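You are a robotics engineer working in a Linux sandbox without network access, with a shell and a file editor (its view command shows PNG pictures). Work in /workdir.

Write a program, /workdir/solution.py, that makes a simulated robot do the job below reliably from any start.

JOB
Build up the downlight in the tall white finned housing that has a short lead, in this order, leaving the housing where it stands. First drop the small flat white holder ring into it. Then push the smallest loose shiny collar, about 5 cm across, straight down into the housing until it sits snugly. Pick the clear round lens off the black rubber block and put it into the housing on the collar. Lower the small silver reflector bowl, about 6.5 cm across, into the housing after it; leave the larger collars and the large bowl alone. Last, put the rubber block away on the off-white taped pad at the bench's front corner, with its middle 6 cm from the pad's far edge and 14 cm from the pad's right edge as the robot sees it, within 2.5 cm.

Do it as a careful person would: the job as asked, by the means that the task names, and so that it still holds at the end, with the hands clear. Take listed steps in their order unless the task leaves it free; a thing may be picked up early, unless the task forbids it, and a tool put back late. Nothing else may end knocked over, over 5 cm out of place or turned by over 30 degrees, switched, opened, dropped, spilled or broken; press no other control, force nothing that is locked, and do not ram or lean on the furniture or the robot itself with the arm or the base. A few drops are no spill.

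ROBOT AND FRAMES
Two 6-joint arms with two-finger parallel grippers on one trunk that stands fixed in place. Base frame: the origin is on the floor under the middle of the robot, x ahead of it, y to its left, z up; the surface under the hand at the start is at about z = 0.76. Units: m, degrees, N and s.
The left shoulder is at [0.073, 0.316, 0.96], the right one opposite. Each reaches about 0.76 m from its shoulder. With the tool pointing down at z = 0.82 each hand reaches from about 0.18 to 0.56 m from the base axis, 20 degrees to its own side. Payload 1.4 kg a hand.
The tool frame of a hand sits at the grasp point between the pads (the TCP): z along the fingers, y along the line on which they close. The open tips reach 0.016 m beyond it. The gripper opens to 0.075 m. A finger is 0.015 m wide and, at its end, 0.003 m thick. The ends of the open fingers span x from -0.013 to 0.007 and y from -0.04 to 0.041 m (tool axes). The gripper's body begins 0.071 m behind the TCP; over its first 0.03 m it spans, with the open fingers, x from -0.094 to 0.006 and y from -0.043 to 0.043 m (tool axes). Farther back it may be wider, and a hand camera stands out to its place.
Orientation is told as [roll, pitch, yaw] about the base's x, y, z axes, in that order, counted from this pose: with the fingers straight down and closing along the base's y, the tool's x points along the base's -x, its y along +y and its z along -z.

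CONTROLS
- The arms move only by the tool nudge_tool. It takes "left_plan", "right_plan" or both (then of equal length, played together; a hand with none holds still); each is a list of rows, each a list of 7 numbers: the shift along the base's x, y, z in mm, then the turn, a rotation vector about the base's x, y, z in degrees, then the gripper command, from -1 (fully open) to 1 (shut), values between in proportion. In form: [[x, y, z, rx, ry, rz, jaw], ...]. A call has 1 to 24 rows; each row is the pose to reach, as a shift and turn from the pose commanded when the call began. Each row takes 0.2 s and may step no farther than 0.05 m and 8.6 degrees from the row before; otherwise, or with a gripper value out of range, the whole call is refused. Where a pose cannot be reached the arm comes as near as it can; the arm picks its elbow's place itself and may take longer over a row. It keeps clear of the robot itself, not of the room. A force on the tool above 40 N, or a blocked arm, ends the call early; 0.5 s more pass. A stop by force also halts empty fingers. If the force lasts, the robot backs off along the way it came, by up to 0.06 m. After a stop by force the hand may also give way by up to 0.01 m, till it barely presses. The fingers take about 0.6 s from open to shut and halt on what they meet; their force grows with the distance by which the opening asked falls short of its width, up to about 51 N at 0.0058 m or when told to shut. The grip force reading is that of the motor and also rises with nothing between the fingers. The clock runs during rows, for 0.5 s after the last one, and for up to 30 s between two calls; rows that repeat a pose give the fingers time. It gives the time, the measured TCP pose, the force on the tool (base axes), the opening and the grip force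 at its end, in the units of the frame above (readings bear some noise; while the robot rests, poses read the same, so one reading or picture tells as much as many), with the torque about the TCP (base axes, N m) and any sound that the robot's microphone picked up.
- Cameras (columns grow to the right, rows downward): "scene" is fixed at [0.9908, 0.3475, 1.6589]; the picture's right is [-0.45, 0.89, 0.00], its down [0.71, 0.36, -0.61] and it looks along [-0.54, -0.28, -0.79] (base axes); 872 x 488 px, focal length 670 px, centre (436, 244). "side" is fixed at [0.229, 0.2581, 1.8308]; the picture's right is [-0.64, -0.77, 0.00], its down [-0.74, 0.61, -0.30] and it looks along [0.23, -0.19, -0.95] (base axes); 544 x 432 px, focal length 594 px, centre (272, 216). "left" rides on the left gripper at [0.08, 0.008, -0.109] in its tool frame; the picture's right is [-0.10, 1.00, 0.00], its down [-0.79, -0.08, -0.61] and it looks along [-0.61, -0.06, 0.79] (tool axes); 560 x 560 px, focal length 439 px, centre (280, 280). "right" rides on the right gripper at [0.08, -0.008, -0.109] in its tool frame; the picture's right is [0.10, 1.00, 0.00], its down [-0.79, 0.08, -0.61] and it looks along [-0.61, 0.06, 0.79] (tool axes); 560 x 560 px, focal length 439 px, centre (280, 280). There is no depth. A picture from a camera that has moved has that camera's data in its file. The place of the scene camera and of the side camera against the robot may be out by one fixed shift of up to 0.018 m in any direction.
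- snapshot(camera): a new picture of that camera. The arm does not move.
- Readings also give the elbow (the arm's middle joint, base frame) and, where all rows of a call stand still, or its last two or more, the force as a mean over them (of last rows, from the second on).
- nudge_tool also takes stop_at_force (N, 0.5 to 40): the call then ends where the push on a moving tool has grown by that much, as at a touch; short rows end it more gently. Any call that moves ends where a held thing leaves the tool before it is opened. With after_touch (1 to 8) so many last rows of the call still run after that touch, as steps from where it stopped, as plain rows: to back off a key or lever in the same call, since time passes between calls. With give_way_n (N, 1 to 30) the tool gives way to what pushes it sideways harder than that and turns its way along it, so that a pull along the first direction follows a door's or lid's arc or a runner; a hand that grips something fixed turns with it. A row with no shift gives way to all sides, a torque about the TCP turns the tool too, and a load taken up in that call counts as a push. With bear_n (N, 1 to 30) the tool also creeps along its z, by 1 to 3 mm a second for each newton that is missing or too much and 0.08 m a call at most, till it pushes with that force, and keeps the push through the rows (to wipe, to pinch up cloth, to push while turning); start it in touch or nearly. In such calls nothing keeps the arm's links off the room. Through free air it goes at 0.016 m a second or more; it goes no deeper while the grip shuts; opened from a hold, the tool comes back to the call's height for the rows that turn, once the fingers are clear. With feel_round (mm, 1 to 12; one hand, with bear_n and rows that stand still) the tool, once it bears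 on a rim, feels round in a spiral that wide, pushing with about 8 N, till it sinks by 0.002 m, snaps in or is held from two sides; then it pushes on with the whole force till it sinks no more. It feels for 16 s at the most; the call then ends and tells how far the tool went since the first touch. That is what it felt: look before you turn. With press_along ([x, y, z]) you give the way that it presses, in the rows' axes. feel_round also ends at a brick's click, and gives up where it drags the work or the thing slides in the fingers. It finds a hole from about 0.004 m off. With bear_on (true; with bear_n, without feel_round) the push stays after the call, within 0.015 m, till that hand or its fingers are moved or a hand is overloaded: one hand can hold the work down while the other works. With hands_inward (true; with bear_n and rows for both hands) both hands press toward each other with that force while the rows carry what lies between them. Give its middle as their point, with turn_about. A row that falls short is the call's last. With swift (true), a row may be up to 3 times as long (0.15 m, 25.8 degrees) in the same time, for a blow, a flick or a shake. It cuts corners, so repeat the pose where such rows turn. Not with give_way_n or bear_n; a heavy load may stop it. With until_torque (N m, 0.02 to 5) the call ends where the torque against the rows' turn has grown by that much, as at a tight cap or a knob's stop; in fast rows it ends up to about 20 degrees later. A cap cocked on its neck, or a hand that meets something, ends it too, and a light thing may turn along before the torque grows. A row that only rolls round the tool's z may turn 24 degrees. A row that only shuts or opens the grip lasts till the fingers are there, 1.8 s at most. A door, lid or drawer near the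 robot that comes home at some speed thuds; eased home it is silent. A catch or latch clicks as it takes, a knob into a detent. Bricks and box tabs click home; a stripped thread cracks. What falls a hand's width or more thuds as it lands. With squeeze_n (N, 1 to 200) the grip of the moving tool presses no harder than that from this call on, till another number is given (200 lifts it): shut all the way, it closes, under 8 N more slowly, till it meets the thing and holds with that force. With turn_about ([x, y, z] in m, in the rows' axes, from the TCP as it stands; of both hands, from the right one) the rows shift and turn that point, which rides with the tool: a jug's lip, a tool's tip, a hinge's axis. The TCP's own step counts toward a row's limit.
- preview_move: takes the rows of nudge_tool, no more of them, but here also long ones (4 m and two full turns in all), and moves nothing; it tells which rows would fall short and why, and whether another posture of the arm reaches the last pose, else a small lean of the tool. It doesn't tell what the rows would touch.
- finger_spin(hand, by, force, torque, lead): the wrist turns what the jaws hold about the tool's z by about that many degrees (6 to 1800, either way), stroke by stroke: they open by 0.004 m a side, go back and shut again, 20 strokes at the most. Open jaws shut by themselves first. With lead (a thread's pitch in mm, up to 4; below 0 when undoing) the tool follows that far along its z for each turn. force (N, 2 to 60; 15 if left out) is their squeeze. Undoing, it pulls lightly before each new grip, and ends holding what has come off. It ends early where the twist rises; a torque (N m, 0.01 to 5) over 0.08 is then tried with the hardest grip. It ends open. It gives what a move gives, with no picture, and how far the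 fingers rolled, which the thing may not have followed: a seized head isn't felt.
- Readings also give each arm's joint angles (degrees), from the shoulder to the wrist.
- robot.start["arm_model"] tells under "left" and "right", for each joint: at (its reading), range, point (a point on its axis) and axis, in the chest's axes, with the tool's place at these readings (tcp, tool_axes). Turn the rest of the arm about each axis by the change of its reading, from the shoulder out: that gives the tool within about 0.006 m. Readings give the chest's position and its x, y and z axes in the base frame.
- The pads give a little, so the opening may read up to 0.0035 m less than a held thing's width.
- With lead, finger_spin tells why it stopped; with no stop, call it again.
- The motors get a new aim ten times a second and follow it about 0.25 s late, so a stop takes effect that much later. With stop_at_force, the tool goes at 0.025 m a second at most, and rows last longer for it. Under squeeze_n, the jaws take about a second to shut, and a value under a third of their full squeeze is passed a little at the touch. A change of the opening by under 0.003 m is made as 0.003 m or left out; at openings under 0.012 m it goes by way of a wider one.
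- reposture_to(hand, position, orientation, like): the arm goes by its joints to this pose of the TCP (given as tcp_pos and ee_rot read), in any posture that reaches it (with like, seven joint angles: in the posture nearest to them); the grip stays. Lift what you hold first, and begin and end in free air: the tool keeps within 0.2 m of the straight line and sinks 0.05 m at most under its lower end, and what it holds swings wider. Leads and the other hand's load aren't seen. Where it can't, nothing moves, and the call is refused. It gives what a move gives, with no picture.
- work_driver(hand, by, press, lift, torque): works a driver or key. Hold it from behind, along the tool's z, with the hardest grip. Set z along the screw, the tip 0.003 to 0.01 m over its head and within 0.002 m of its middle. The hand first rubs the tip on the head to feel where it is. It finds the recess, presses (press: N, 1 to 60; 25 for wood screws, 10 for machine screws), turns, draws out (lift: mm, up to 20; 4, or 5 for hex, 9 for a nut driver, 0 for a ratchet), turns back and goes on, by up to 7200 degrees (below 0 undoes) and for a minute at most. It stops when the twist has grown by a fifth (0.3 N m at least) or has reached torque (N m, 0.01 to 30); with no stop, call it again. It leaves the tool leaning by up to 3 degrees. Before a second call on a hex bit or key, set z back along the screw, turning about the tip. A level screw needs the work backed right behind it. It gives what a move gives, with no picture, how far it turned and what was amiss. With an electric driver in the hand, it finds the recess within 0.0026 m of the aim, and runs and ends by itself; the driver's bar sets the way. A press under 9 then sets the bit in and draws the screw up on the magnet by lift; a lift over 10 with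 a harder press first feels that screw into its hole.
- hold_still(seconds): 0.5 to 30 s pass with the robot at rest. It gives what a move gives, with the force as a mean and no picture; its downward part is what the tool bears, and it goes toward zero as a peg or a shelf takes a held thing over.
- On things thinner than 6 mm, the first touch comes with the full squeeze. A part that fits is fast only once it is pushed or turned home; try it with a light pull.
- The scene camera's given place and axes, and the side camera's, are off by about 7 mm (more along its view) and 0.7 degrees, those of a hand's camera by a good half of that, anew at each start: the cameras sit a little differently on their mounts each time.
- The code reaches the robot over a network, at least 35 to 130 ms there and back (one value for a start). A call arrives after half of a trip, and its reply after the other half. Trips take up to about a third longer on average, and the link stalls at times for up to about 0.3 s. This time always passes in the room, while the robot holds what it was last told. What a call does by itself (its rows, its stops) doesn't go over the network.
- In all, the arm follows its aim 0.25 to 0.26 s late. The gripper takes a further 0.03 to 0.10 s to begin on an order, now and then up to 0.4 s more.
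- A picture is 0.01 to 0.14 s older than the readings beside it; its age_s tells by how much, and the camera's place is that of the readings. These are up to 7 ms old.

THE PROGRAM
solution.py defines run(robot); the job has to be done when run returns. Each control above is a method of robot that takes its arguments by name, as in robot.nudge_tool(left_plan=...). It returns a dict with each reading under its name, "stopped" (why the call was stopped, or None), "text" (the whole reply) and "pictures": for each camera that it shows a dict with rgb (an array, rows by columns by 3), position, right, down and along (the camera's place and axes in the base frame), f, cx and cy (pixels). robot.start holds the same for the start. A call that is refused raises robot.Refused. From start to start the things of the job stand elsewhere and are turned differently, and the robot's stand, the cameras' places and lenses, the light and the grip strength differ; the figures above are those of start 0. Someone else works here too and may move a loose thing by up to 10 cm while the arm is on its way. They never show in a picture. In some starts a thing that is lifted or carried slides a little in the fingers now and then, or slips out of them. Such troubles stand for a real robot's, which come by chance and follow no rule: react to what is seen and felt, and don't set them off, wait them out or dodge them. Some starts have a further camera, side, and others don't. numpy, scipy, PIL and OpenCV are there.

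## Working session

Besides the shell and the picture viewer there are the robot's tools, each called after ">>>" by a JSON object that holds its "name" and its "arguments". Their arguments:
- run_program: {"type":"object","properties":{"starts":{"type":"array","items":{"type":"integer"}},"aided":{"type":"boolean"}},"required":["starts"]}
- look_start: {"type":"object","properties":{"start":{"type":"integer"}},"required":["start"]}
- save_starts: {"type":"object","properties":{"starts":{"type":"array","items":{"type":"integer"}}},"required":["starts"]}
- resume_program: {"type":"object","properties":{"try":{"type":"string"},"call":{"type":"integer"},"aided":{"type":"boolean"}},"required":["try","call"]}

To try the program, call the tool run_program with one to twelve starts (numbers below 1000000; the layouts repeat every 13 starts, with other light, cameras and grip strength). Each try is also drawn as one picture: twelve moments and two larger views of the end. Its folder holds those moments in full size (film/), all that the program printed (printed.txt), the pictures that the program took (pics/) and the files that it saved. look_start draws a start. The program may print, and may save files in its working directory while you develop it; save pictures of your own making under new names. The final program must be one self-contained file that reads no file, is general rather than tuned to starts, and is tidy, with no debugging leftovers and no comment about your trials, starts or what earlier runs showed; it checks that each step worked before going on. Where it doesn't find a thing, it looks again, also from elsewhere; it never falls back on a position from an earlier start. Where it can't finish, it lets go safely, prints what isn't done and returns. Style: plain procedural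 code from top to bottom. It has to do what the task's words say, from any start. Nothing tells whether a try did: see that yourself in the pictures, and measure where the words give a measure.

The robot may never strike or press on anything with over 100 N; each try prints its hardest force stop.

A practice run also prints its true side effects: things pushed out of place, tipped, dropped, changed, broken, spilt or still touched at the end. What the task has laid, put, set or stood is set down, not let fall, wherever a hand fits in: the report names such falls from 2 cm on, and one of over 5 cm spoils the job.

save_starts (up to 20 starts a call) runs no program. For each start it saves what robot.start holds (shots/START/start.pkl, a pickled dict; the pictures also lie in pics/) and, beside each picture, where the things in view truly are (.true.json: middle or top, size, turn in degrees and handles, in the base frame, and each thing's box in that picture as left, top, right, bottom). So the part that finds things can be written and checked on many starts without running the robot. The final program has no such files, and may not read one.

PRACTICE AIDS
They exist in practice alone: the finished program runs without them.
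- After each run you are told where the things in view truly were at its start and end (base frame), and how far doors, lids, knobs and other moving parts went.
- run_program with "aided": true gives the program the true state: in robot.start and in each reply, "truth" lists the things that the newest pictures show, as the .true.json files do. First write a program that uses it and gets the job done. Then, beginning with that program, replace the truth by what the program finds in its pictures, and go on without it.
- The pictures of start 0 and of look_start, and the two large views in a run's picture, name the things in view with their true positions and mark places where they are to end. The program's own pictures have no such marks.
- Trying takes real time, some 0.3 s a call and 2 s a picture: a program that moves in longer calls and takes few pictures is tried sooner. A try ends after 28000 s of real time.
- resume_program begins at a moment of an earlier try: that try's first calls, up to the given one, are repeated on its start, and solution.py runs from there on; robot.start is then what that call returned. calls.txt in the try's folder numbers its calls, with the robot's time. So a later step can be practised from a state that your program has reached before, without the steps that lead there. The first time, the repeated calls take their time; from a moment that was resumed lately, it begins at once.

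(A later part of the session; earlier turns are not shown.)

```bash
cd /workdir; ls; ls dev; cat dev/mk.sh; cat dev/p1.py dev/p2.py
```

```text
__pycache__
dev
mont.py
pics
runs
shots
solution.py
start0
tab.py
an4.py
an4b.py
an4c.py
an5.py
an6.py
ba.py
base.py
cal.py
core.py
core_old.py
cs.sh
data.py
dbg.py
e1.py
e10.py
e11.py
e12.py
e13.py
e2.py
e3.py
e4.py
e5.py
e6.py
e7.py
e8.py
e9.py
ed.py
fing.py
full.py
hooks.py
kin.py
lg.py
meas.py
mk.sh
p1.py
p1_v3.py
p1_v4.py
p1_v5.py
p1_v6.py
p2.py
p2_v2.py
p2_v3.py
p2_v4.py
p2_v5.py
p2_v6.py
p3.py
p3_v1.py
p3_v2.py
p3_v3.py
p3_v4.py
p3_v5.py
p3_v6.py
p4.py
p4_v1.py
p4_v2.py
p4_v3.py
p4_v4.py
p4_v5.py
p4_v6.py
pairs.py
rect.py
rz.py
show.py
sm.sh
t1.py
t10.py
t11.py
t12.py
t13.py
t14.py
t15.py
t16.py
t17.py
t18.py
t19.py
t2.py
t20.py
t21.py
t3.py
t4.py
t5.py
t6.py
t7.py
t8.py
t9.py
tips.py
tr.sh
tri.py
view.py
vis.py
x1.py
x10.py
x11.py
x12.py
x13.py
x14.py
x2.py
x3.py
x4.py
x5.py
x6.py
x7.py
x8.py
x9.py
xr.py
cd /workdir; cat dev/p1.py dev/p2.py dev/p3.py dev/p4.py > dev/full.py; cat dev/full.py dev/hooks.py "$@" > solution.py; python3 -m py_compile solution.py
"""Builds up the downlight (ring, collar, lens, reflector) and puts the rubber block away on the pad.

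The fixed cameras propose where things are; the hand's camera confirms and measures them by fitting their outlines.
A thing's place is the middle of its top. The hand's place is the point between the ends of its fingers.
"""
from contextlib import suppress

import cv2
import numpy as np
from scipy.ndimage import map_coordinates, maximum_filter
from scipy.spatial.transform import Rotation

BENCH = 0.76
TRAVEL = BENCH + 0.115
UP = np.array([0.0, 0.0, 1.0])
FLAT = np.array([1.0, 1.0, 0.0])

# The arm. A rotation is counted from "fingers down, closing along y", like the robot's own readings.
TOOL_DOWN = np.diag([-1.0, 1.0, -1.0])
JOINTS = [0, 1, 3, 4, 5, 6]
TIP = np.array([-0.005, 0.0, -0.016])
FULL_GAP = 0.075
# For each joint: degrees by which it trails its aim, degrees lost when a short move reverses, and N m per degree.
LAG = np.array([0.24, 0.9, 0.33, 0.38, 0.42, 0.28])
PLAY = np.array([0.0, 0.0, 0.0, 0.2, 0.65, 0.0])
STIFFNESS = np.array([1.4, 1.4, 1.4, 0.175, 0.175, 0.175])
LEAST_BEND, MOST_BEND = 24.0, 150.0
REACH = 0.665
# The tilt at which the wedge of the fingers stands symmetric.
UPRIGHT = 23
# Sections through a finger, in tool axes: z, x of its sloping edge, thickness.
FINGER = np.array([(0.016, 0.001, 0.0025), (-0.006, -0.021, 0.007), (-0.024, -0.039, 0.015), (-0.052, -0.075, 0.029)])

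# The things. circles: radius, height from the top, and whether the picture gets lighter outward (1), darker (-1) or either (0).
# underside: the circles that show when it lies the other way up.
# solid: heights and radii of a body that hides parts of the circles.
# looks: weighted cues for the coarse search, each on a band of some radius, height and width.
# grip: depth of the fingertips under the top, opening to go in with, opening to ask for, opening when it holds.
# ahead: how far outward of its middle it is gripped, which lets the leaning fingers go deeper into the housing.
# squeeze: the limit on the grip's force. loosen: the opening that lets it go inside the housing.
# seat: how far under the housing's rim the top of the part comes to lie.
THINGS = {
    "housing": dict(
        height=0.067, radius=0.047, circles=[(0.0461, 0.0, -1), (0.0359, 0.0, 1)],
        looks=[("edge", 0.0461, 0.0, 0.0012, -0.6), ("edge", 0.0359, 0.0, 0.0012, 0.6)]),
    "ring": dict(
        height=0.003, radius=0.019, circles=[(0.019, 0.0, -1), (0.0088, 0.0, 1)], underside=[(0.019, 0.0, -1), (0.0064, 0.0, 1)],
        looks=[("edge", 0.019, 0.0, 0.0009, -0.65), ("edge", 0.0088, 0.0, 0.0009, 0.4), ("busy", 0.03, 0.0, 0.003, -0.4)],
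        grip=(0.0045, 0.052, 0.0, 0.0365), squeeze=15, loosen=0.041, seat=0.049),
    "collar": dict(
        height=0.028, radius=0.0265, circles=[(0.025, -0.0134, 1), (0.0077, 0.0, 0)],
        solid=[(-0.0134, 0.019), (0.0, 0.0105)],
        looks=[("edge", 0.0245, -0.0134, 0.0009, 0.3), ("edge", 0.0077, 0.0, 0.0009, 0.3),
               ("edge", 0.0275, -0.0134, 0.0009, -0.18), ("busy", 0.016, -0.0134, 0.005, 0.68),
               ("busy", 0.038, -0.0134, 0.003, -0.36)],
        grip=(0.019, 0.066, 0.0, 0.051), squeeze=15, loosen=0.0552, seat=0.024),
    "lens": dict(
        height=0.003, radius=0.0225, circles=[(0.0209, 0.0, 1), (0.0221, -0.0004, -1), (0.0221, -0.0019, -1)],
        solid=[(-0.0004, 0.0219)],
        looks=[("edge", 0.0228, 0.0, 0.0009, -1.15), ("busy", 0.008, 0.0, 0.005, -0.25), ("busy", 0.034, 0.0, 0.003, -0.14)],
        grip=(0.005, 0.058, 0.0, 0.0435), ahead=0.0015, squeeze=15, loosen=0.047, seat=0.021),
    "reflector": dict(
        height=0.025, radius=0.035, circles=[(0.0322, -0.0219, 1), (0.0343, -0.0223, -1), (0.0213, 0.0, 0), (0.0235, 0.0, 0)],
        solid=[(-0.02, 0.0305), (-0.01, 0.0285), (0.0, 0.0225)],
        looks=[("edge", 0.0345, -0.0221, 0.0009, -0.26), ("edge", 0.0213, 0.0, 0.0009, 0.6),
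               ("edge", 0.031, -0.0221, 0.0009, 0.48), ("busy", 0.046, -0.0221, 0.003, -0.14)],
        grip=(0.009, 0.02, 0.041, 0.0328), squeeze=200, loosen=0.02, seat=0.007),
    "block": dict(
        height=0.024, radius=0.034,
        looks=[("dark", 0.008, -0.012, 0.007, 1.3), ("dark", 0.056, -0.012, 0.005, -1.3),
               ("busy", 0.06, -0.012, 0.005, -0.7)],
        grip=(0.013, 0.06, 0.0, 0.029), squeeze=15),
}
PARTS = ["ring", "collar", "lens", "reflector"]
BLOCK = np.array([0.06, 0.03, 0.024])
MOUTH = 0.0358
PAD = np.array([0.26, 0.31])
PAD_TOP = BENCH + 0.002
FROM_PAD_EDGES = np.array([-0.06, 0.14, 0.0])

TRIES = 10
# The reflector enters the mouth with its near edge lowered by DIP degrees, each try aiming so far beyond the middle.
DIP = 7
AIMS = (0.0025, 0.0025, 0.004, 0.001, 0.0025, 0.004)
PUSHES = (5, 11, 17)
WORK_AREA = np.array([0.17, -0.42]), np.array([0.8, 0.7])
# Where the hand looks next when a thing isn't found: bearing from its shoulder toward the other arm, and distance.
OUTLOOKS = [None, (-15, 0.5), (15, 0.55), (35, 0.55), (30, 0.38), (-5, 0.38), (-40, 0.45), (0, 0.66), (25, 0.66)]


# ---------------------------------------------------------------- geometry

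def turn(vector):
    return cv2.Rodrigues(np.radians(np.array(vector, float)))[0]


def turn_between(a, b):
    return Rotation.from_matrix(b @ a.T).as_rotvec(degrees=True)


def turn_onto(a, b):
    """The shortest turn from one direction to another."""
    axis = np.cross(a, b)
    return axis / (np.linalg.norm(axis) + 1e-12) * np.degrees(np.arctan2(np.linalg.norm(axis), a @ b))


def attitude(yaw, tilt):
    """The hand turned by yaw, its fingers pointing outward by tilt."""
    return turn([0, 0, yaw]) @ turn([0, -tilt, 0])


def level_distance(a, b):
    return float(np.hypot(a[0] - b[0], a[1] - b[1]))


def clipped(vector, length):
    return vector * min(1.0, length / (np.linalg.norm(vector) + 1e-9))


def ring_of(count):
    angles = np.arange(count) * 2 * np.pi / count
    return np.stack([np.cos(angles), np.sin(angles), 0 * angles], 1)


def box(*sides):
    return np.stack(np.meshgrid(*sides), -1).reshape(-1, 3)


def finger_corners(sections, gap, side):
    return np.array([(x, side * (gap / 2 + y), z) for z, sloping, thick in sections
                     for x in (sloping, 0.007) for y in (0, thick)])


def hand_points(gap, rotation):
    """Points on the fingers, the gripper's body and the camera, measured from the fingertips."""
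    depths = np.arange(0.016, -0.052, -0.001)
    sections = np.stack([np.interp(-depths, -FINGER[:, 0], column) for column in FINGER.T], 1)
    body = box(np.linspace(-0.094, 0.01, 6), np.linspace(-0.075, 0.075, 9), [-0.068])
    camera = box(np.linspace(0.055, 0.11, 4), np.linspace(-0.035, 0.035, 5), [-0.093, -0.125])
    points = np.vstack([finger_corners(sections, gap, -1), finger_corners(sections, gap, 1), body, camera])
    return (points @ TOOL_DOWN - TIP) @ rotation.T


# ---------------------------------------------------------------- the arms

def new_arm(robot, side):
    """lean: how the hand truly stands against its reading. mount: where its camera truly sits."""
    arm = dict(robot=robot, side=side, model=robot.start["arm_model"][side], reply=robot.start,
               chest=np.array(robot.start["chest position"]), lean=np.eye(3), mount=np.zeros(3), calibrated=False,
               lag=np.array([LAG, LAG]), way=np.zeros(6), most_bend=MOST_BEND, load=None)
    view, (position, rotation) = as_view(robot.start["pictures"][side]), read_pose(arm)
    arm.update(shoulder=arm["chest"] + arm["model"]["point"][0], aim=joint_angles(arm),
               camera=(view["axes"] @ (position - view["position"]), view["axes"] @ rotation))
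    return arm


def reading(arm, name):
    return np.array(arm["reply"][arm["side"] + "_" + name], float)


def read_pose(arm):
    return reading(arm, "tcp_pos"), Rotation.from_euler("xyz", reading(arm, "ee_rot"), degrees=True).as_matrix()


def tip_pose(arm):
    position, rotation = read_pose(arm)
    rotation = arm["lean"] @ rotation
    return position + rotation @ TIP, rotation


def bearing(arm, point):
    return np.degrees(np.arctan2(point[1] - arm["shoulder"][1], point[0] - arm["shoulder"][0]))


def forward(arm, angles):
    """The TCP's position and rotation at these joint angles, and the Jacobian."""
    model = arm["model"]
    rotation, shift, axes, points = np.eye(3), arm["chest"], [], []
    for angle, j in zip(angles, JOINTS):
        axis, point = np.array(model["axis"][j]) / np.linalg.norm(model["axis"][j]), np.array(model["point"][j])
        axes.append(rotation @ axis)
        points.append(rotation @ point + shift)
        rotation = rotation @ turn(axis * (angle - model["at"][j]))
        shift = points[-1] - rotation @ point
    position = rotation @ model["tcp"] + shift
    jacobian = np.vstack([np.cross(axes, position - np.array(points)).T, np.array(axes).T])
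    return position, rotation @ np.array(model["tool_axes"]).T @ TOOL_DOWN, jacobian


def least_bend(arm, tip):
    """The elbow is kept from straightening. A hand that leans inward reaches farther than it reads, and needs more bend."""
    inward = arm["lean"] @ UP @ turn([0, 0, bearing(arm, tip)])[:, 0]
    return 2 * np.degrees(np.arccos(np.cos(np.radians(LEAST_BEND / 2)) - 0.5 * max(inward, 0)))


def inverse(arm, tip, rotation):
    """The joint angles that come nearest to a pose of the fingertips, and whether they reach it."""
    position, rotation = tip - rotation @ TIP, arm["lean"].T @ rotation
    limits = np.array(arm["model"]["range"])[JOINTS] + [2.0, -2.0]
    limits[2] = least_bend(arm, tip), arm["most_bend"]
    angles = np.array([bearing(arm, tip) * (1 if arm["side"] == "right" else -1), 40, 70, 50, 90, 0])
    for _ in range(30):
        at, facing, jacobian = forward(arm, angles)
        error = np.r_[position - at, 0.05 * np.radians(turn_between(facing, rotation))]
        jacobian[3:] *= 0.05
        free = np.ones(6, bool)
        for _ in range(2):
            step = np.zeros(6)
            step[free] = np.degrees(np.linalg.lstsq(jacobian[:, free], error, rcond=1e-4)[0])
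            free &= ~((angles <= limits[:, 0]) & (step < 0) | (angles >= limits[:, 1]) & (step > 0))
        if np.abs(step).max() < 0.002:
            break
        angles = np.clip(angles + step * min(1.0, 25 / np.abs(step).max()), *limits.T)
    return angles, np.linalg.norm(error) < 5e-5


def joint_angles(arm):
    """The joint readings, refined by the finer reading of the pose."""
    rounded = reading(arm, "joint angles")[JOINTS]
    at, facing, jacobian = forward(arm, rounded)
    position, rotation = read_pose(arm)
    error = np.r_[(position - at) / 1e-4, np.radians(turn_between(facing, rotation)) / 6e-4]
    jacobian = np.radians(jacobian) / np.repeat([1e-4, 6e-4], 3)[:, None]
    return rounded + np.linalg.solve(jacobian.T @ jacobian + np.eye(6) / 0.04 ** 2, jacobian.T @ error)


def drive(arm, aim):
    """Sets the joints' aims. A move that is stopped, by a knock or by a thing slipping out, raises RuntimeError."""
    position, rotation, _ = forward(arm, aim)
    try:
        arm["reply"] = arm["robot"].reposture_to(
            hand=arm["side"], position=position.tolist(), like=np.insert(aim, 2, 0.0).tolist(),
            orientation=Rotation.from_matrix(rotation).as_euler("xyz", degrees=True).tolist())
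    except arm["robot"].Refused:
        if aim[2] > 135:
            # The folded arm comes too near to the robot itself.
            arm["most_bend"] = aim[2] - 4
        raise
    arm["aim"] = joint_angles(arm) if arm["reply"]["stopped"] else aim
    if arm["reply"]["stopped"]:
        raise RuntimeError(arm["reply"]["stopped"])


def shift_joints(arm, change, fine=False):
    """Turns the joints, aiming each beyond its goal by the lag that its friction has shown so far.

    In a fine move the wrist's joints, which follow closely, just have their aims shifted.
    """
    angles = joint_angles(arm)
    way = np.sign(change) * (np.abs(change) > 0.03)
    entry = (way > 0).astype(int), np.arange(6)
    scale = np.array([1, level_distance(forward(arm, angles + change)[0], arm["shoulder"]) / 0.5, 1, 1, 1, 1])
    aim = np.where(fine & (PLAY > 0), arm["aim"] + change + PLAY * (way - arm["way"]) / 2,
                   angles + change + way * arm["lag"][entry] * scale)
    drive(arm, np.where(way == 0, arm["aim"], aim))
    shown = (arm["aim"] - joint_angles(arm)) * way / scale
    moved = ((joint_angles(arm) - angles) * way > 0.3) & (shown < LAG + 0.55)
    arm["lag"][entry] += 0.25 * moved * (np.maximum(shown, 0) - arm["lag"][entry])
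    arm["way"] = np.where(way == 0, arm["way"], way)


def move(arm, tip, rotation):
    shift_joints(arm, inverse(arm, tip, rotation)[0] - joint_angles(arm))


def relax(arm):
    """Takes off any push by aiming the joints at where they are."""
    drive(arm, joint_angles(arm))
    arm["way"] = np.zeros(6)


def levers(arm):
    """How far the fingertips go for a radian of each joint."""
    position, _, jacobian = forward(arm, joint_angles(arm))
    return jacobian[:3] + np.cross(jacobian[3:].T, tip_pose(arm)[0] - position).T


def trim(arm, miss):
    """A short move by the wrist alone. The shoulder joins in only where the height is to change."""
    lever, joints, change = levers(arm), [3, 4, 1] if miss[2] else [3, 4], np.zeros(6)
    change[joints] = np.linalg.solve(lever[:len(joints), joints], miss[:len(joints)])
    change *= np.abs(change) * np.linalg.norm(lever, axis=0) > 0.0004
    height = tip_pose(arm)[0][2]
    shift_joints(arm, np.degrees(change), fine=True)
    if miss[2] > 0.002 and tip_pose(arm)[0][2] - height < 0.3 * miss[2]:
        arm["lag"][0, 1] += 0.2


def settle(arm, tip, within, tries=4):
    """Trims the fingertips' place. Returns how far they stay above it, as they do when something bears them."""
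    for _ in range(tries):
        miss = tip - tip_pose(arm)[0]
        miss[2] *= abs(miss[2]) > 0.002
        if np.linalg.norm(miss) < within:
            break
        trim(arm, miss)
    return tip_pose(arm)[0][2] - tip[2]


def touch_down(arm, lowest):
    """Goes down in short steps till the hand is borne or has reached the lowest height, and takes the push off."""
    stalls = 0
    while stalls < 2 and tip_pose(arm)[0][2] > lowest:
        height = tip_pose(arm)[0][2]
        trim(arm, -(0.003 + 0.0015 * stalls) * UP)
        stalls = stalls + 1 if height - tip_pose(arm)[0][2] < 0.001 else 0
    if stalls:
        relax(arm)


def push_down(arm, force):
    """Aims the soft joints so that their torques add up to a push straight down at the fingertips."""
    torques = -force * levers(arm)[2]
    drive(arm, joint_angles(arm) + torques / STIFFNESS + np.sign(torques) * np.minimum(LAG, np.abs(torques)))


def rise(arm, height=TRAVEL):
    tip, rotation = tip_pose(arm)
    if tip[2] < height - 0.008:
        move(arm, tip * FLAT + height * UP, rotation)


def travel(arm, tip, rotation):
    """Goes to a pose by way of a height that clears everything on the bench."""
    rise(arm)
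    start, facing = tip_pose(arm)
    end, swing = tip * FLAT + max(tip[2], TRAVEL) * UP, turn_between(facing, rotation)
    legs = int(max(np.linalg.norm(end - start) / (0.08 if arm["load"] else 0.16), np.linalg.norm(swing) / 60)) + 1
    for share in np.arange(1, legs) / legs:
        angles, reached = inverse(arm, start + share * (end - start), turn(share * swing) @ facing)
        if reached or arm["load"]:
            with suppress(arm["robot"].Refused):
                shift_joints(arm, angles - joint_angles(arm))
    move(arm, end, rotation)
    if tip[2] < TRAVEL:
        move(arm, tip, rotation)


def rest(arm, shoulder):
    """Folds the arm up over its shoulder, clear of the work and of the cameras' view of it."""
    rise(arm, TRAVEL + 0.03)
    drive(arm, np.array([shoulder, -28, 100, 85, 90, 0]))


def set_gap(arm, gap, **options):
    jaw = float(np.clip(1 - 2 * gap / FULL_GAP, -1, 1))
    arm["reply"] = arm["robot"].nudge_tool(**{arm["side"] + "_plan": [[0] * 6 + [jaw]] * 4}, **options)


def least_tilt(arm, point, least=UPRIGHT):
    """How far the fingers must point outward to work at a point."""
    yaw = bearing(arm, point)
    beyond = point + turn([0, 0, yaw]) @ [0.004, 0, 0.04]
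    for tilt in range(least, 48, 2):
        angles, reached = inverse(arm, beyond, attitude(yaw, tilt))
        if reached or angles[2] > 120:
            return tilt
    return 48


def look_at(arm, point, into=False):
    """Brings a point into the hand camera's view, beside any load; into rolls the camera round to look down a bore."""
    roll, sight = (108, [0.001, 0.067, -0.073]) if into else (0, [0.03, -0.085, -0.11] if arm["load"] else [0.03, 0.0, -0.15])
    for tilt in range(12 if into else 0, 50, 3):
        rotation = attitude(bearing(arm, point), tilt) @ turn([0, 0, roll])
        angles, reached = inverse(arm, point - rotation @ sight, rotation)
        if reached and (into or angles[2] > 55):
            break
    travel(arm, point - rotation @ sight, rotation)
```

```bash
cd /workdir; cat dev/p4.py
```

```text
# ---------------------------------------------------------------- finding things

def fixed_views(site):
    """New pictures from the fixed cameras, shifted to agree with what the hand has measured."""
    views = {}
    for camera, shift in site["shifts"].items():
        views[camera] = as_view(site["robot"].snapshot(camera=camera)["pictures"][camera])
        views[camera]["position"] += shift
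    return views


def levels(name):
    """The heights at which the top of a loose thing can be."""
    top = BENCH + THINGS[name]["height"]
    return [top + BLOCK[2], top] if name == "lens" else [top]


def survey(site, views):
    """Lists where each thing still on the bench may be, the likeliest place first, and notes the clear cases."""
    places, taken = {}, []
    for name in site["loose"]:
        hits = [hit for view in views for top in levels(name) for hit in search(view, name, top, *WORK_AREA)]
        places[name] = []
        for score, place in sorted(hits, key=lambda hit: -hit[0]):
            near = min(level_distance(place, site[side]["shoulder"]) for side in site["hands"][name]) < REACH
            if near and all(level_distance(place, other) > 0.035 for other in places[name] + taken):
                if score > 0.8 and not places[name]:
                    taken.append(place)
                    if name not in site["places"] or level_distance(place, site["places"][name]) > 0.025:
                        site["places"][name] = place
                places[name].append(place)
    return places


def confirm(arm, view, name, guess, span, level=True, enough=0.62):
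    """Measures a standing thing from the hand. As it stands level, its seeming tilt tells how the hand leans."""
    found = measure_standing(view, name, guess, span, tilt=4.0 if level else 1.5)
    correction = turn(-found["tilt"])
    found["top"] = view["tcp"] + correction @ (found["top"] - view["tcp"])
    # A larger thing of the same shape fits too, but seems to float above the bench.
    floating = min(abs(found["top"][2] - top) for top in levels(name)) / np.linalg.norm(found["top"] - view["position"])
    if found["quality"] < enough or floating > 0.17:
        return None
    if level:
        arm["lean"] = correction @ arm["lean"]
    return found


def bench_view(arm):
    """The hand's picture without what it holds."""
    view = hand_view(arm)
    if not arm["calibrated"] and view["gap"] > 0.05 and not arm["load"]:
        arm["calibrated"] = calibrate_mount(arm, view)
        view = hand_view(arm) if arm["calibrated"] else view
    return hide(view, arm["load"]["name"], load_top(arm)) if arm["load"] else view


def locate(arm, site, name):
    """Finds a thing on the bench, moving the hand to one outlook after another till it shows. None if it doesn't."""
    for outlook in OUTLOOKS:
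        if outlook:
            with suppress(arm["robot"].Refused):
                look_at(arm, arm["shoulder"] * FLAT + turn([0, 0, outlook[0] * arm["inward"]]) @ [outlook[1], 0, BENCH + 0.1])
        views = list(fixed_views(site).values()) + ([bench_view(arm)] if outlook else [])
        for place in survey(site, views)[name][:2]:
            if level_distance(place, arm["shoulder"]) > REACH:
                continue
            look_at(arm, place)
            view = bench_view(arm)
            hits = sorted((hit for top in levels(name) for hit in search(view, name, top, place[:2] - 0.17, place[:2] + 0.17)),
                          key=lambda hit: -hit[0])
            for guess, span in [(near, 0.006) for _, near in hits[:2]] + [(place, 0.035)]:
                found = confirm(arm, view, name, guess, span, level=name == "housing")
                if found:
                    site["places"][name] = found["top"]
                    return found
    return None


def register(site, housing):
    """Shifts the fixed cameras so that they see the housing where the hand has measured it."""
    for camera, view in fixed_views(site).items():
        hits = search(view, "housing", levels("housing")[0], housing[:2] - 0.11, housing[:2] + 0.11)
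        if hits and level_distance(hits[0][1], housing) < 0.05:
            site["shifts"][camera] = site["shifts"][camera] + (housing - hits[0][1]) * FLAT


# ---------------------------------------------------------------- picking up and setting down

def grip_attitude(arm, site, name, top, yaw, tilt, swings):
    """The attitude nearest to the wished one that the arm reaches and that keeps the hand off the other things."""
    depth, gap = THINGS[name]["grip"][:2]
    others = [(site["places"][other], THINGS[other]["radius"]) for other in site["loose"]
              if other != name and other in site["places"]]
    options = []
    for swing in swings:
        for change in (0, -6, 6, -12, 12, 18):
            rotation = attitude(yaw + swing, tilt + change)
            points = top - depth * UP + hand_points(gap, rotation)
            room = min([np.maximum(np.hypot(*(points - place).T[:2]) - radius, points[:, 2] - place[2] - 0.008).min()
                        for place, radius in others] + [1.0])
            options.append((abs(swing) / 30 + abs(change) / 4 + max(0, 0.012 - room) * 800, rotation))
    for _, rotation in sorted(options, key=lambda option: option[0]):
        if inverse(arm, top + 0.036 * UP, rotation)[1] and inverse(arm, top - depth * UP, rotation)[1]:
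            return rotation
    raise RuntimeError(f"the {name} is out of reach")


def holds(arm, name):
    return abs(reading(arm, "finger_gap") - THINGS[name]["grip"][3]) < 0.0033


def load_top(arm):
    tip, rotation = tip_pose(arm)
    return tip + rotation @ arm["load"]["offset"]


def see_load(arm, view, enough=0.4):
    """Measures how the held thing sits in the fingers: its top and its axis, both in the hand's frame."""
    load, (tip, rotation) = arm["load"], tip_pose(arm)
    if not holds(arm, load["name"]):
        raise RuntimeError(f"the {load['name']} is no longer in the fingers")
    found = measure_held(view, load["name"], load_top(arm), rotation @ load["axis"], enough)
    if found["quality"] < 0.3:
        raise RuntimeError(f"the {load['name']} sits badly in the fingers")
    load.update(offset=rotation.T @ (found["top"] - tip), axis=rotation.T @ turn(found["tilt"]) @ UP)


def take(arm, site, name, found, tilt):
    """Picks a thing up, looking at it anew at each stage of the way down, and checks that it came along."""
    depth, entry, grip, _ = THINGS[name]["grip"]
    top, yaw, swings = found["top"], bearing(arm, found["top"]), (0, 20, -20, 40, -40, 65, -65, 90, -90)
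    tilt = max(tilt, least_tilt(arm, top))
    if name == "block" or name == "lens" and top[2] > BENCH + BLOCK[2] / 2 + 0.003:
        if name == "lens":
            found = measure_standing(hide(bench_view(arm), "lens", top), "block", top - 0.003 * UP, 0.016, 0.004, 1.0)
        yaw, swings = yaw + (found["yaw"] - yaw + 90) % 180 - 90, (0, 12, -12)
    rotation = grip_attitude(arm, site, name, top, yaw, tilt, swings)
    ahead, wedge = THINGS[name].get("ahead", 0.0) * np.cross(rotation[:, 1], UP), rotation @ attitude(0, -UPRIGHT) @ UP
    set_gap(arm, max(entry, 0.052))
    travel(arm, top + 0.036 * UP, rotation)
    for height in (0.011, -depth):
        found = confirm(arm, bench_view(arm), name, top, 0.025)
        if not found or not arm["calibrated"]:
            raise RuntimeError(f"the {name} is not to be seen under the hand")
        top = found["top"]
        if entry < 0.052 and height > 0:
            set_gap(arm, entry)
        tip = top + ahead + height * wedge / wedge[2]
        move(arm, tip, rotation)
        settle(arm, tip, 0.002, tries=3)
    set_gap(arm, grip, squeeze_n=THINGS[name]["squeeze"])
    if not holds(arm, name):
        set_gap(arm, entry)
        raise RuntimeError(f"the fingers missed the {name}")
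    tip, facing = tip_pose(arm)
    arm["load"] = dict(name=name, offset=facing.T @ (top - tip), axis=facing.T @ UP, origin=top, rotation=facing, tilt=tilt)
    move(arm, tip + 0.02 * UP, rotation)
    see_load(arm, hand_view(arm), enough=1.0)


def release(arm, gap):
    """Lets the load go. Fingers that jam against a wall close again and, if they still hold it, open a little higher."""
    held = reading(arm, "finger_gap")
    for _ in range(4):
        set_gap(arm, gap)
        if reading(arm, "finger_gap") < min(gap - 0.0008, held + 0.006):
            set_gap(arm, held - 0.004)
        if abs(reading(arm, "finger_gap") - held) > 0.002:
            arm["load"] = None
            return
        trim(arm, 0.003 * UP)
    raise RuntimeError(f"the fingers would not let go of the {arm['load']['name']}")


def set_down(arm, top, rotation):
    load = arm["load"]
    travel(arm, top + 0.04 * UP - rotation @ load["offset"], rotation)
    see_load(arm, hand_view(arm))
    tip = top - rotation @ load["offset"]
    move(arm, tip + 0.015 * UP, rotation)
    settle(arm, tip + 0.015 * UP, 0.002, tries=2)
    touch_down(arm, tip[2] - 0.03)
    release(arm, THINGS[load["name"]]["grip"][1])
    rise(arm)


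def let_go(arm):
    """Frees the hand after a mishap: what it still holds goes back to where it was taken from."""
    load = arm["load"]
    arm["reply"] = arm["robot"].hold_still(seconds=1.5)
    try:
        if load and abs(reading(arm, "finger_gap") - THINGS[load["name"]]["grip"][2]) > 0.003:
            tip = load["origin"] - load["rotation"] @ load["offset"]
            if level_distance(tip, tip_pose(arm)[0]) > 0.012:
                travel(arm, tip + 0.02 * UP, load["rotation"])
            move(arm, tip + 0.006 * UP, load["rotation"])
            settle(arm, tip + 0.001 * UP, 0.002, tries=2)
            release(arm, THINGS[load["name"]]["grip"][1])
    except (RuntimeError, arm["robot"].Refused) as trouble:
        print("while setting it back:", trouble)
    arm["load"] = None
    for _ in range(3):
        with suppress(RuntimeError, arm["robot"].Refused):
            rise(arm)
            set_gap(arm, FULL_GAP)
            return


# ---------------------------------------------------------------- the housing

def depth_that_fits(gap, rotation, aside, room):
    """How far under the rim the fingertips can go, aside of its middle, while the widening fingers keep some room."""
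    points = hand_points(gap, rotation) + aside * FLAT
    radii = np.hypot(*points.T[:2])
    return points[(radii > MOUTH - room) & (radii < THINGS["housing"]["radius"] + 0.008), 2].min()


def waist(arm):
    """Where the held part is widest: the middle of its lowest circle."""
    load = arm["load"]
    return load_top(arm) + min(height for _, height, _ in THINGS[load["name"]]["circles"]) * tip_pose(arm)[1] @ load["axis"]


def see_rim(arm, site, view, span):
    """Measures the housing's rim anew. Returns whether it showed."""
    found = confirm(arm, view, "housing", site["places"]["housing"], span, enough=0.5)
    if found:
        site["places"]["housing"] = found["top"]
    return bool(found)


def line_up(arm, site, aside, within, dip=0):
    """Brings the held part just over the housing's mouth: centred but for aside, and level but for dip."""
    load, rotation = arm["load"], None
    height = THINGS[load["name"]]["height"]
    hover = height + THINGS[load["name"]]["radius"] * np.radians(dip) + 0.006
    for _ in range(12):
        if rotation is None:
            rim = site["places"]["housing"]
            rotation = usual = attitude(bearing(arm, rim), least_tilt(arm, rim, load["tilt"] + dip))
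            travel(arm, rim + (hover + 0.01) * UP - rotation @ load["offset"], rotation)
        view = hand_view(arm)
        see_load(arm, view)
        if not see_rim(arm, site, hide(view, load["name"], load_top(arm)), 0.02):
            if not locate(arm, site, "housing"):
                raise RuntimeError("the housing is not to be seen")
            rotation = None
            continue
        (tip, facing), rim = tip_pose(arm), site["places"]["housing"]
        righting = turn_onto(facing @ load["axis"], attitude(bearing(arm, rim), dip) @ UP)
        miss = (rim + aside - waist(arm)) * FLAT + (rim[2] + hover - load_top(arm)[2]) * UP
        righted, askew = turn(righting) @ facing, np.linalg.norm(righting) / (2 if height < 0.01 else 1)
        if askew > 4 and np.linalg.norm(turn_between(usual, righted)) < 25 and inverse(arm, tip + 0.01 * UP, righted)[1]:
            rotation = righted
            move(arm, rim + (hover + 0.004) * UP - rotation @ load["offset"], rotation)
        elif askew > 8:
            raise RuntimeError(f"the {load['name']} hangs askew")
        elif np.linalg.norm(miss) > 0.012:
            move(arm, tip + miss, rotation)
        elif not -0.005 < miss[2] < 0.003:
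            trim(arm, miss)
        elif np.hypot(*miss[:2]) > within:
            trim(arm, miss * FLAT)
        else:
            return
    raise RuntimeError(f"the {load['name']} would not line up with the housing")


def sink_loose(arm, site, aside):
    """Takes a part with play down to its seat, or as far as the fingers fit, and centres it there by the camera."""
    load, (tip, rotation) = arm["load"], tip_pose(arm)
    thing, offset = THINGS[load["name"]], rotation @ load["offset"]
    depth = min(thing["seat"] + offset[2], depth_that_fits(thing["loosen"], rotation, aside - offset, 0.002))
    move(arm, tip * FLAT + (site["places"]["housing"][2] - depth + 0.003) * UP, rotation)
    for attempt in range(9):
        if not see_rim(arm, site, hand_view(arm), 0.008):
            return False
        rim = site["places"]["housing"]
        miss, above = (rim + aside - waist(arm)) * FLAT, tip_pose(arm)[0][2] - rim[2] + depth
        if abs(above - 0.001) > 0.003 + 0.0005 * attempt:
            trim(arm, miss - above * UP)
        elif np.linalg.norm(miss) > 0.001 + 0.0002 * attempt:
            trim(arm, miss)
        else:
            return True
    return False


def sink_close(arm, site, aside):
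    """Takes a part that barely fits down to its seat. Returns whether it got there.

    Its low edge dips into the mouth and is drawn back against the wall, which centres it. Then it is levelled.
    """
    load, rim = arm["load"], site["places"]["housing"]
    thing, mouth = THINGS[load["name"]], rim + 0.003 * UP
    for _ in range(2):
        if waist(arm)[2] > mouth[2] + 0.002:
            trim(arm, mouth + aside - waist(arm))
    trim(arm, (rim - 0.0025 * aside / np.linalg.norm(aside) - waist(arm)) * FLAT)
    for _ in range(2):
        if waist(arm)[2] > mouth[2] - 0.007:
            trim(arm, (mouth[2] - 0.009 - waist(arm)[2]) * UP)
    if waist(arm)[2] > mouth[2] - 0.005 or not holds(arm, load["name"]):
        return False
    facing = tip_pose(arm)[1]
    level = turn(turn_onto(facing @ load["axis"], UP)) @ facing
    seat = rim - thing["seat"] * UP - level @ load["offset"]
    move(arm, seat + 0.014 * UP, level)
    trim(arm, seat + 0.002 * UP - tip_pose(arm)[0])
    touch_down(arm, seat[2] - 0.006)
    return tip_pose(arm)[0][2] < seat[2] + 0.006


def put_in(arm, site, name):
    """Takes the held part down into the housing, lets it go there and draws the fingers out."""
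    outward = turn([0, 0, bearing(arm, site["places"]["housing"])])[:, 0]
    for aim in AIMS:
        if name == "reflector":
            line_up(arm, site, aim * outward, 0.0015, DIP)
            sunk = sink_close(arm, site, aim * outward)
        else:
            line_up(arm, site, np.zeros(3), 0.0025)
            sunk = sink_loose(arm, site, clipped(site["aside"], 0.006 if name == "collar" else 0.002))
        if not holds(arm, name):
            raise RuntimeError(f"the {name} is no longer in the fingers")
        if sunk:
            if name == "lens":
                # It has to land softly to stay on the collar's narrow top.
                (tip, rotation), rim = tip_pose(arm), site["places"]["housing"]
                touch_down(arm, rim[2] + 0.002 - depth_that_fits(THINGS[name]["loosen"], rotation, tip - rim, 0.0))
            release(arm, THINGS[name]["loosen"])
            if name in ("ring", "collar"):
                set_gap(arm, 0.0)
                if reading(arm, "finger_gap") > 0.01:
                    set_gap(arm, THINGS[name]["loosen"])
            rise(arm, site["places"]["housing"][2] + 0.015)
            return
    raise RuntimeError(f"the {name} would not go into the housing")


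def reach_in(arm, site, aside, depth):
    """Brings the shut fingertips just over a place in the housing, and returns that place."""
    rim = site["places"]["housing"]
    rotation = attitude(bearing(arm, rim), least_tilt(arm, rim))
    set_gap(arm, 0.0)
    travel(arm, rim + 0.012 * UP, rotation)
    for height, span in ((0.008, 0.02), (0.003, 0.008)):
        if not see_rim(arm, site, hand_view(arm), span):
            raise RuntimeError("the housing is not to be seen")
        place = site["places"]["housing"] + aside - depth * UP
        if height > 0.005:
            move(arm, place + height * UP, rotation)
        settle(arm, place + height * UP, 0.0015, tries=3)
    return place


def press_collar(arm, site, aside):
    """Pushes the collar straight down with the shut fingertips, as long as they stay on its top."""
    top = reach_in(arm, site, aside, THINGS["collar"]["seat"])
    for force in PUSHES:
        push_down(arm, force)
        if level_distance(tip_pose(arm)[0], top) > 0.009:
            break
    relax(arm)
    rise(arm, site["places"]["housing"][2] + 0.015)


def centre_collar(arm, site, aside):
    """Drags the collar to the middle, with the shut fingertips resting on its top."""
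    reach_in(arm, site, aside, THINGS["collar"]["seat"])
    push_down(arm, PUSHES[0])
    goal = tip_pose(arm)[0] - 0.8 * aside
    for _ in range(5):
        miss = (goal - tip_pose(arm)[0]) * FLAT
        if -miss @ aside < 0.001 * np.linalg.norm(aside):
            break
        trim(arm, clipped(miss, 0.005))
    relax(arm)
    rise(arm, site["places"]["housing"][2] + 0.015)


def look_inside(arm, site, name):
    """Looks down into the housing. Returns how far off the middle the part lies there, or None if it doesn't."""
    for _ in range(2):
        look_at(arm, site["places"]["housing"], into=True)
        view = hand_view(arm)
        housing = measure_standing(view, "housing", site["places"]["housing"], 0.035)
        if housing["quality"] > 0.5:
            return measure_inside(view, housing, name)
        if not locate(arm, site, "housing"):
            break
    raise RuntimeError("the housing is not to be seen")


def build_in(arm, site, name):
    """Gets one part onto its seat, looking into the housing after each step for what is still to do."""
    pressed, drags = name != "collar", 0
    for attempt in range(TRIES):
        try:
            aside = look_inside(arm, site, name) if attempt else None
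            if aside is None:
                found = locate(arm, site, name)
                if not found:
                    return False
                tilt = max(least_tilt(arm, site["places"]["housing"]), least_tilt(arm, found["top"]))
                take(arm, site, name, found, tilt)
                site["places"].pop(name)
                put_in(arm, site, name)
            elif not pressed and drags < 2 and np.linalg.norm(aside) > 0.0055:
                drags += 1
                centre_collar(arm, site, aside)
            elif not pressed:
                press_collar(arm, site, aside)
                pressed = True
            else:
                site["aside"] = aside
                site["loose"].remove(name)
                return True
        except (RuntimeError, arm["robot"].Refused) as trouble:
            print(f"{name}: {trouble}")
            let_go(arm)
    return False


# ---------------------------------------------------------------- the block

def block_and_goal(site, views):
    """The block's place and its goal on the pad, as the mean over the pictures that show both."""
    pairs = []
    for view in views:
        goal = pad_goal(view)
        hits = [measure_standing(view, "block", place, 0.008, depth=0.0, tilt=0.01)
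                for _, place in search(view, "block", levels("block")[0], *WORK_AREA)[:4]]
        best = max(hits, key=lambda hit: hit["quality"], default=dict(quality=0))
        if best["quality"] > 0.65 and goal is not None:
            pairs.append((best["top"], goal))
    return np.mean(pairs, 0) if pairs else None


def put_block_away(site):
    """Carries the block to the pad, measures where it has come to lie and moves it again till that is right."""
    left, right = site["left"], site["right"]
    site["loose"].append("block")
    rest(left, -30)
    for _ in range(TRIES):
        pair = block_and_goal(site, fixed_views(site).values())
        if pair is None:
            return False
        block, goal = pair
        if level_distance(block, goal) < 0.011:
            return True
        arm = left if least_tilt(left, goal) < 42 else right
        shoulder = -30 if arm is left else 40
        try:
            if arm is right and joint_angles(arm)[0] < 20:
                rest(arm, joint_angles(arm)[0])
                rest(arm, shoulder)
            found = locate(arm, site, "block")
            if not found:
                return False
            tilt = max(least_tilt(arm, goal), least_tilt(arm, found["top"]))
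            take(arm, site, "block", found, tilt)
            origin = arm["load"]["origin"]
            shift = origin - block if level_distance(origin, block) < 0.03 else (origin - block) * UP
            set_down(arm, goal + shift + BLOCK[2] * UP, attitude(bearing(arm, goal), tilt))
        except (RuntimeError, arm["robot"].Refused) as trouble:
            print(f"block: {trouble}")
            let_go(arm)
        rest(arm, shoulder)
    return False


# ---------------------------------------------------------------- the job

def run(robot):
    left, right = new_arm(robot, "left"), new_arm(robot, "right")
    left["inward"], right["inward"] = -1, 1
    site = dict(robot=robot, left=left, right=right, places={}, aside=np.zeros(3), loose=["housing", "ring", "reflector", "lens", "collar"],
                hands={name: ["left", "right"] if name == "block" else ["left"] for name in THINGS},
                shifts={camera: np.zeros(3) for camera in ("scene", "side") if camera in robot.start["pictures"]})
    to_do = PARTS + ["block"]
    try:
        if tip_pose(right)[0][1] > -0.25:
            rest(right, joint_angles(right)[0])
        housing = locate(left, site, "housing")
        if housing:
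            register(site, housing["top"])
            while to_do and (put_block_away(site) if to_do[0] == "block" else build_in(left, site, to_do[0])):
                to_do.pop(0)
    except (RuntimeError, robot.Refused) as trouble:
        print("stopped:", trouble)
    if to_do:
        for arm in (left, right):
            if arm["load"] or arm is left:
                let_go(arm)
        print("not done:", ", ".join(to_do))
    else:
        print("done")
```

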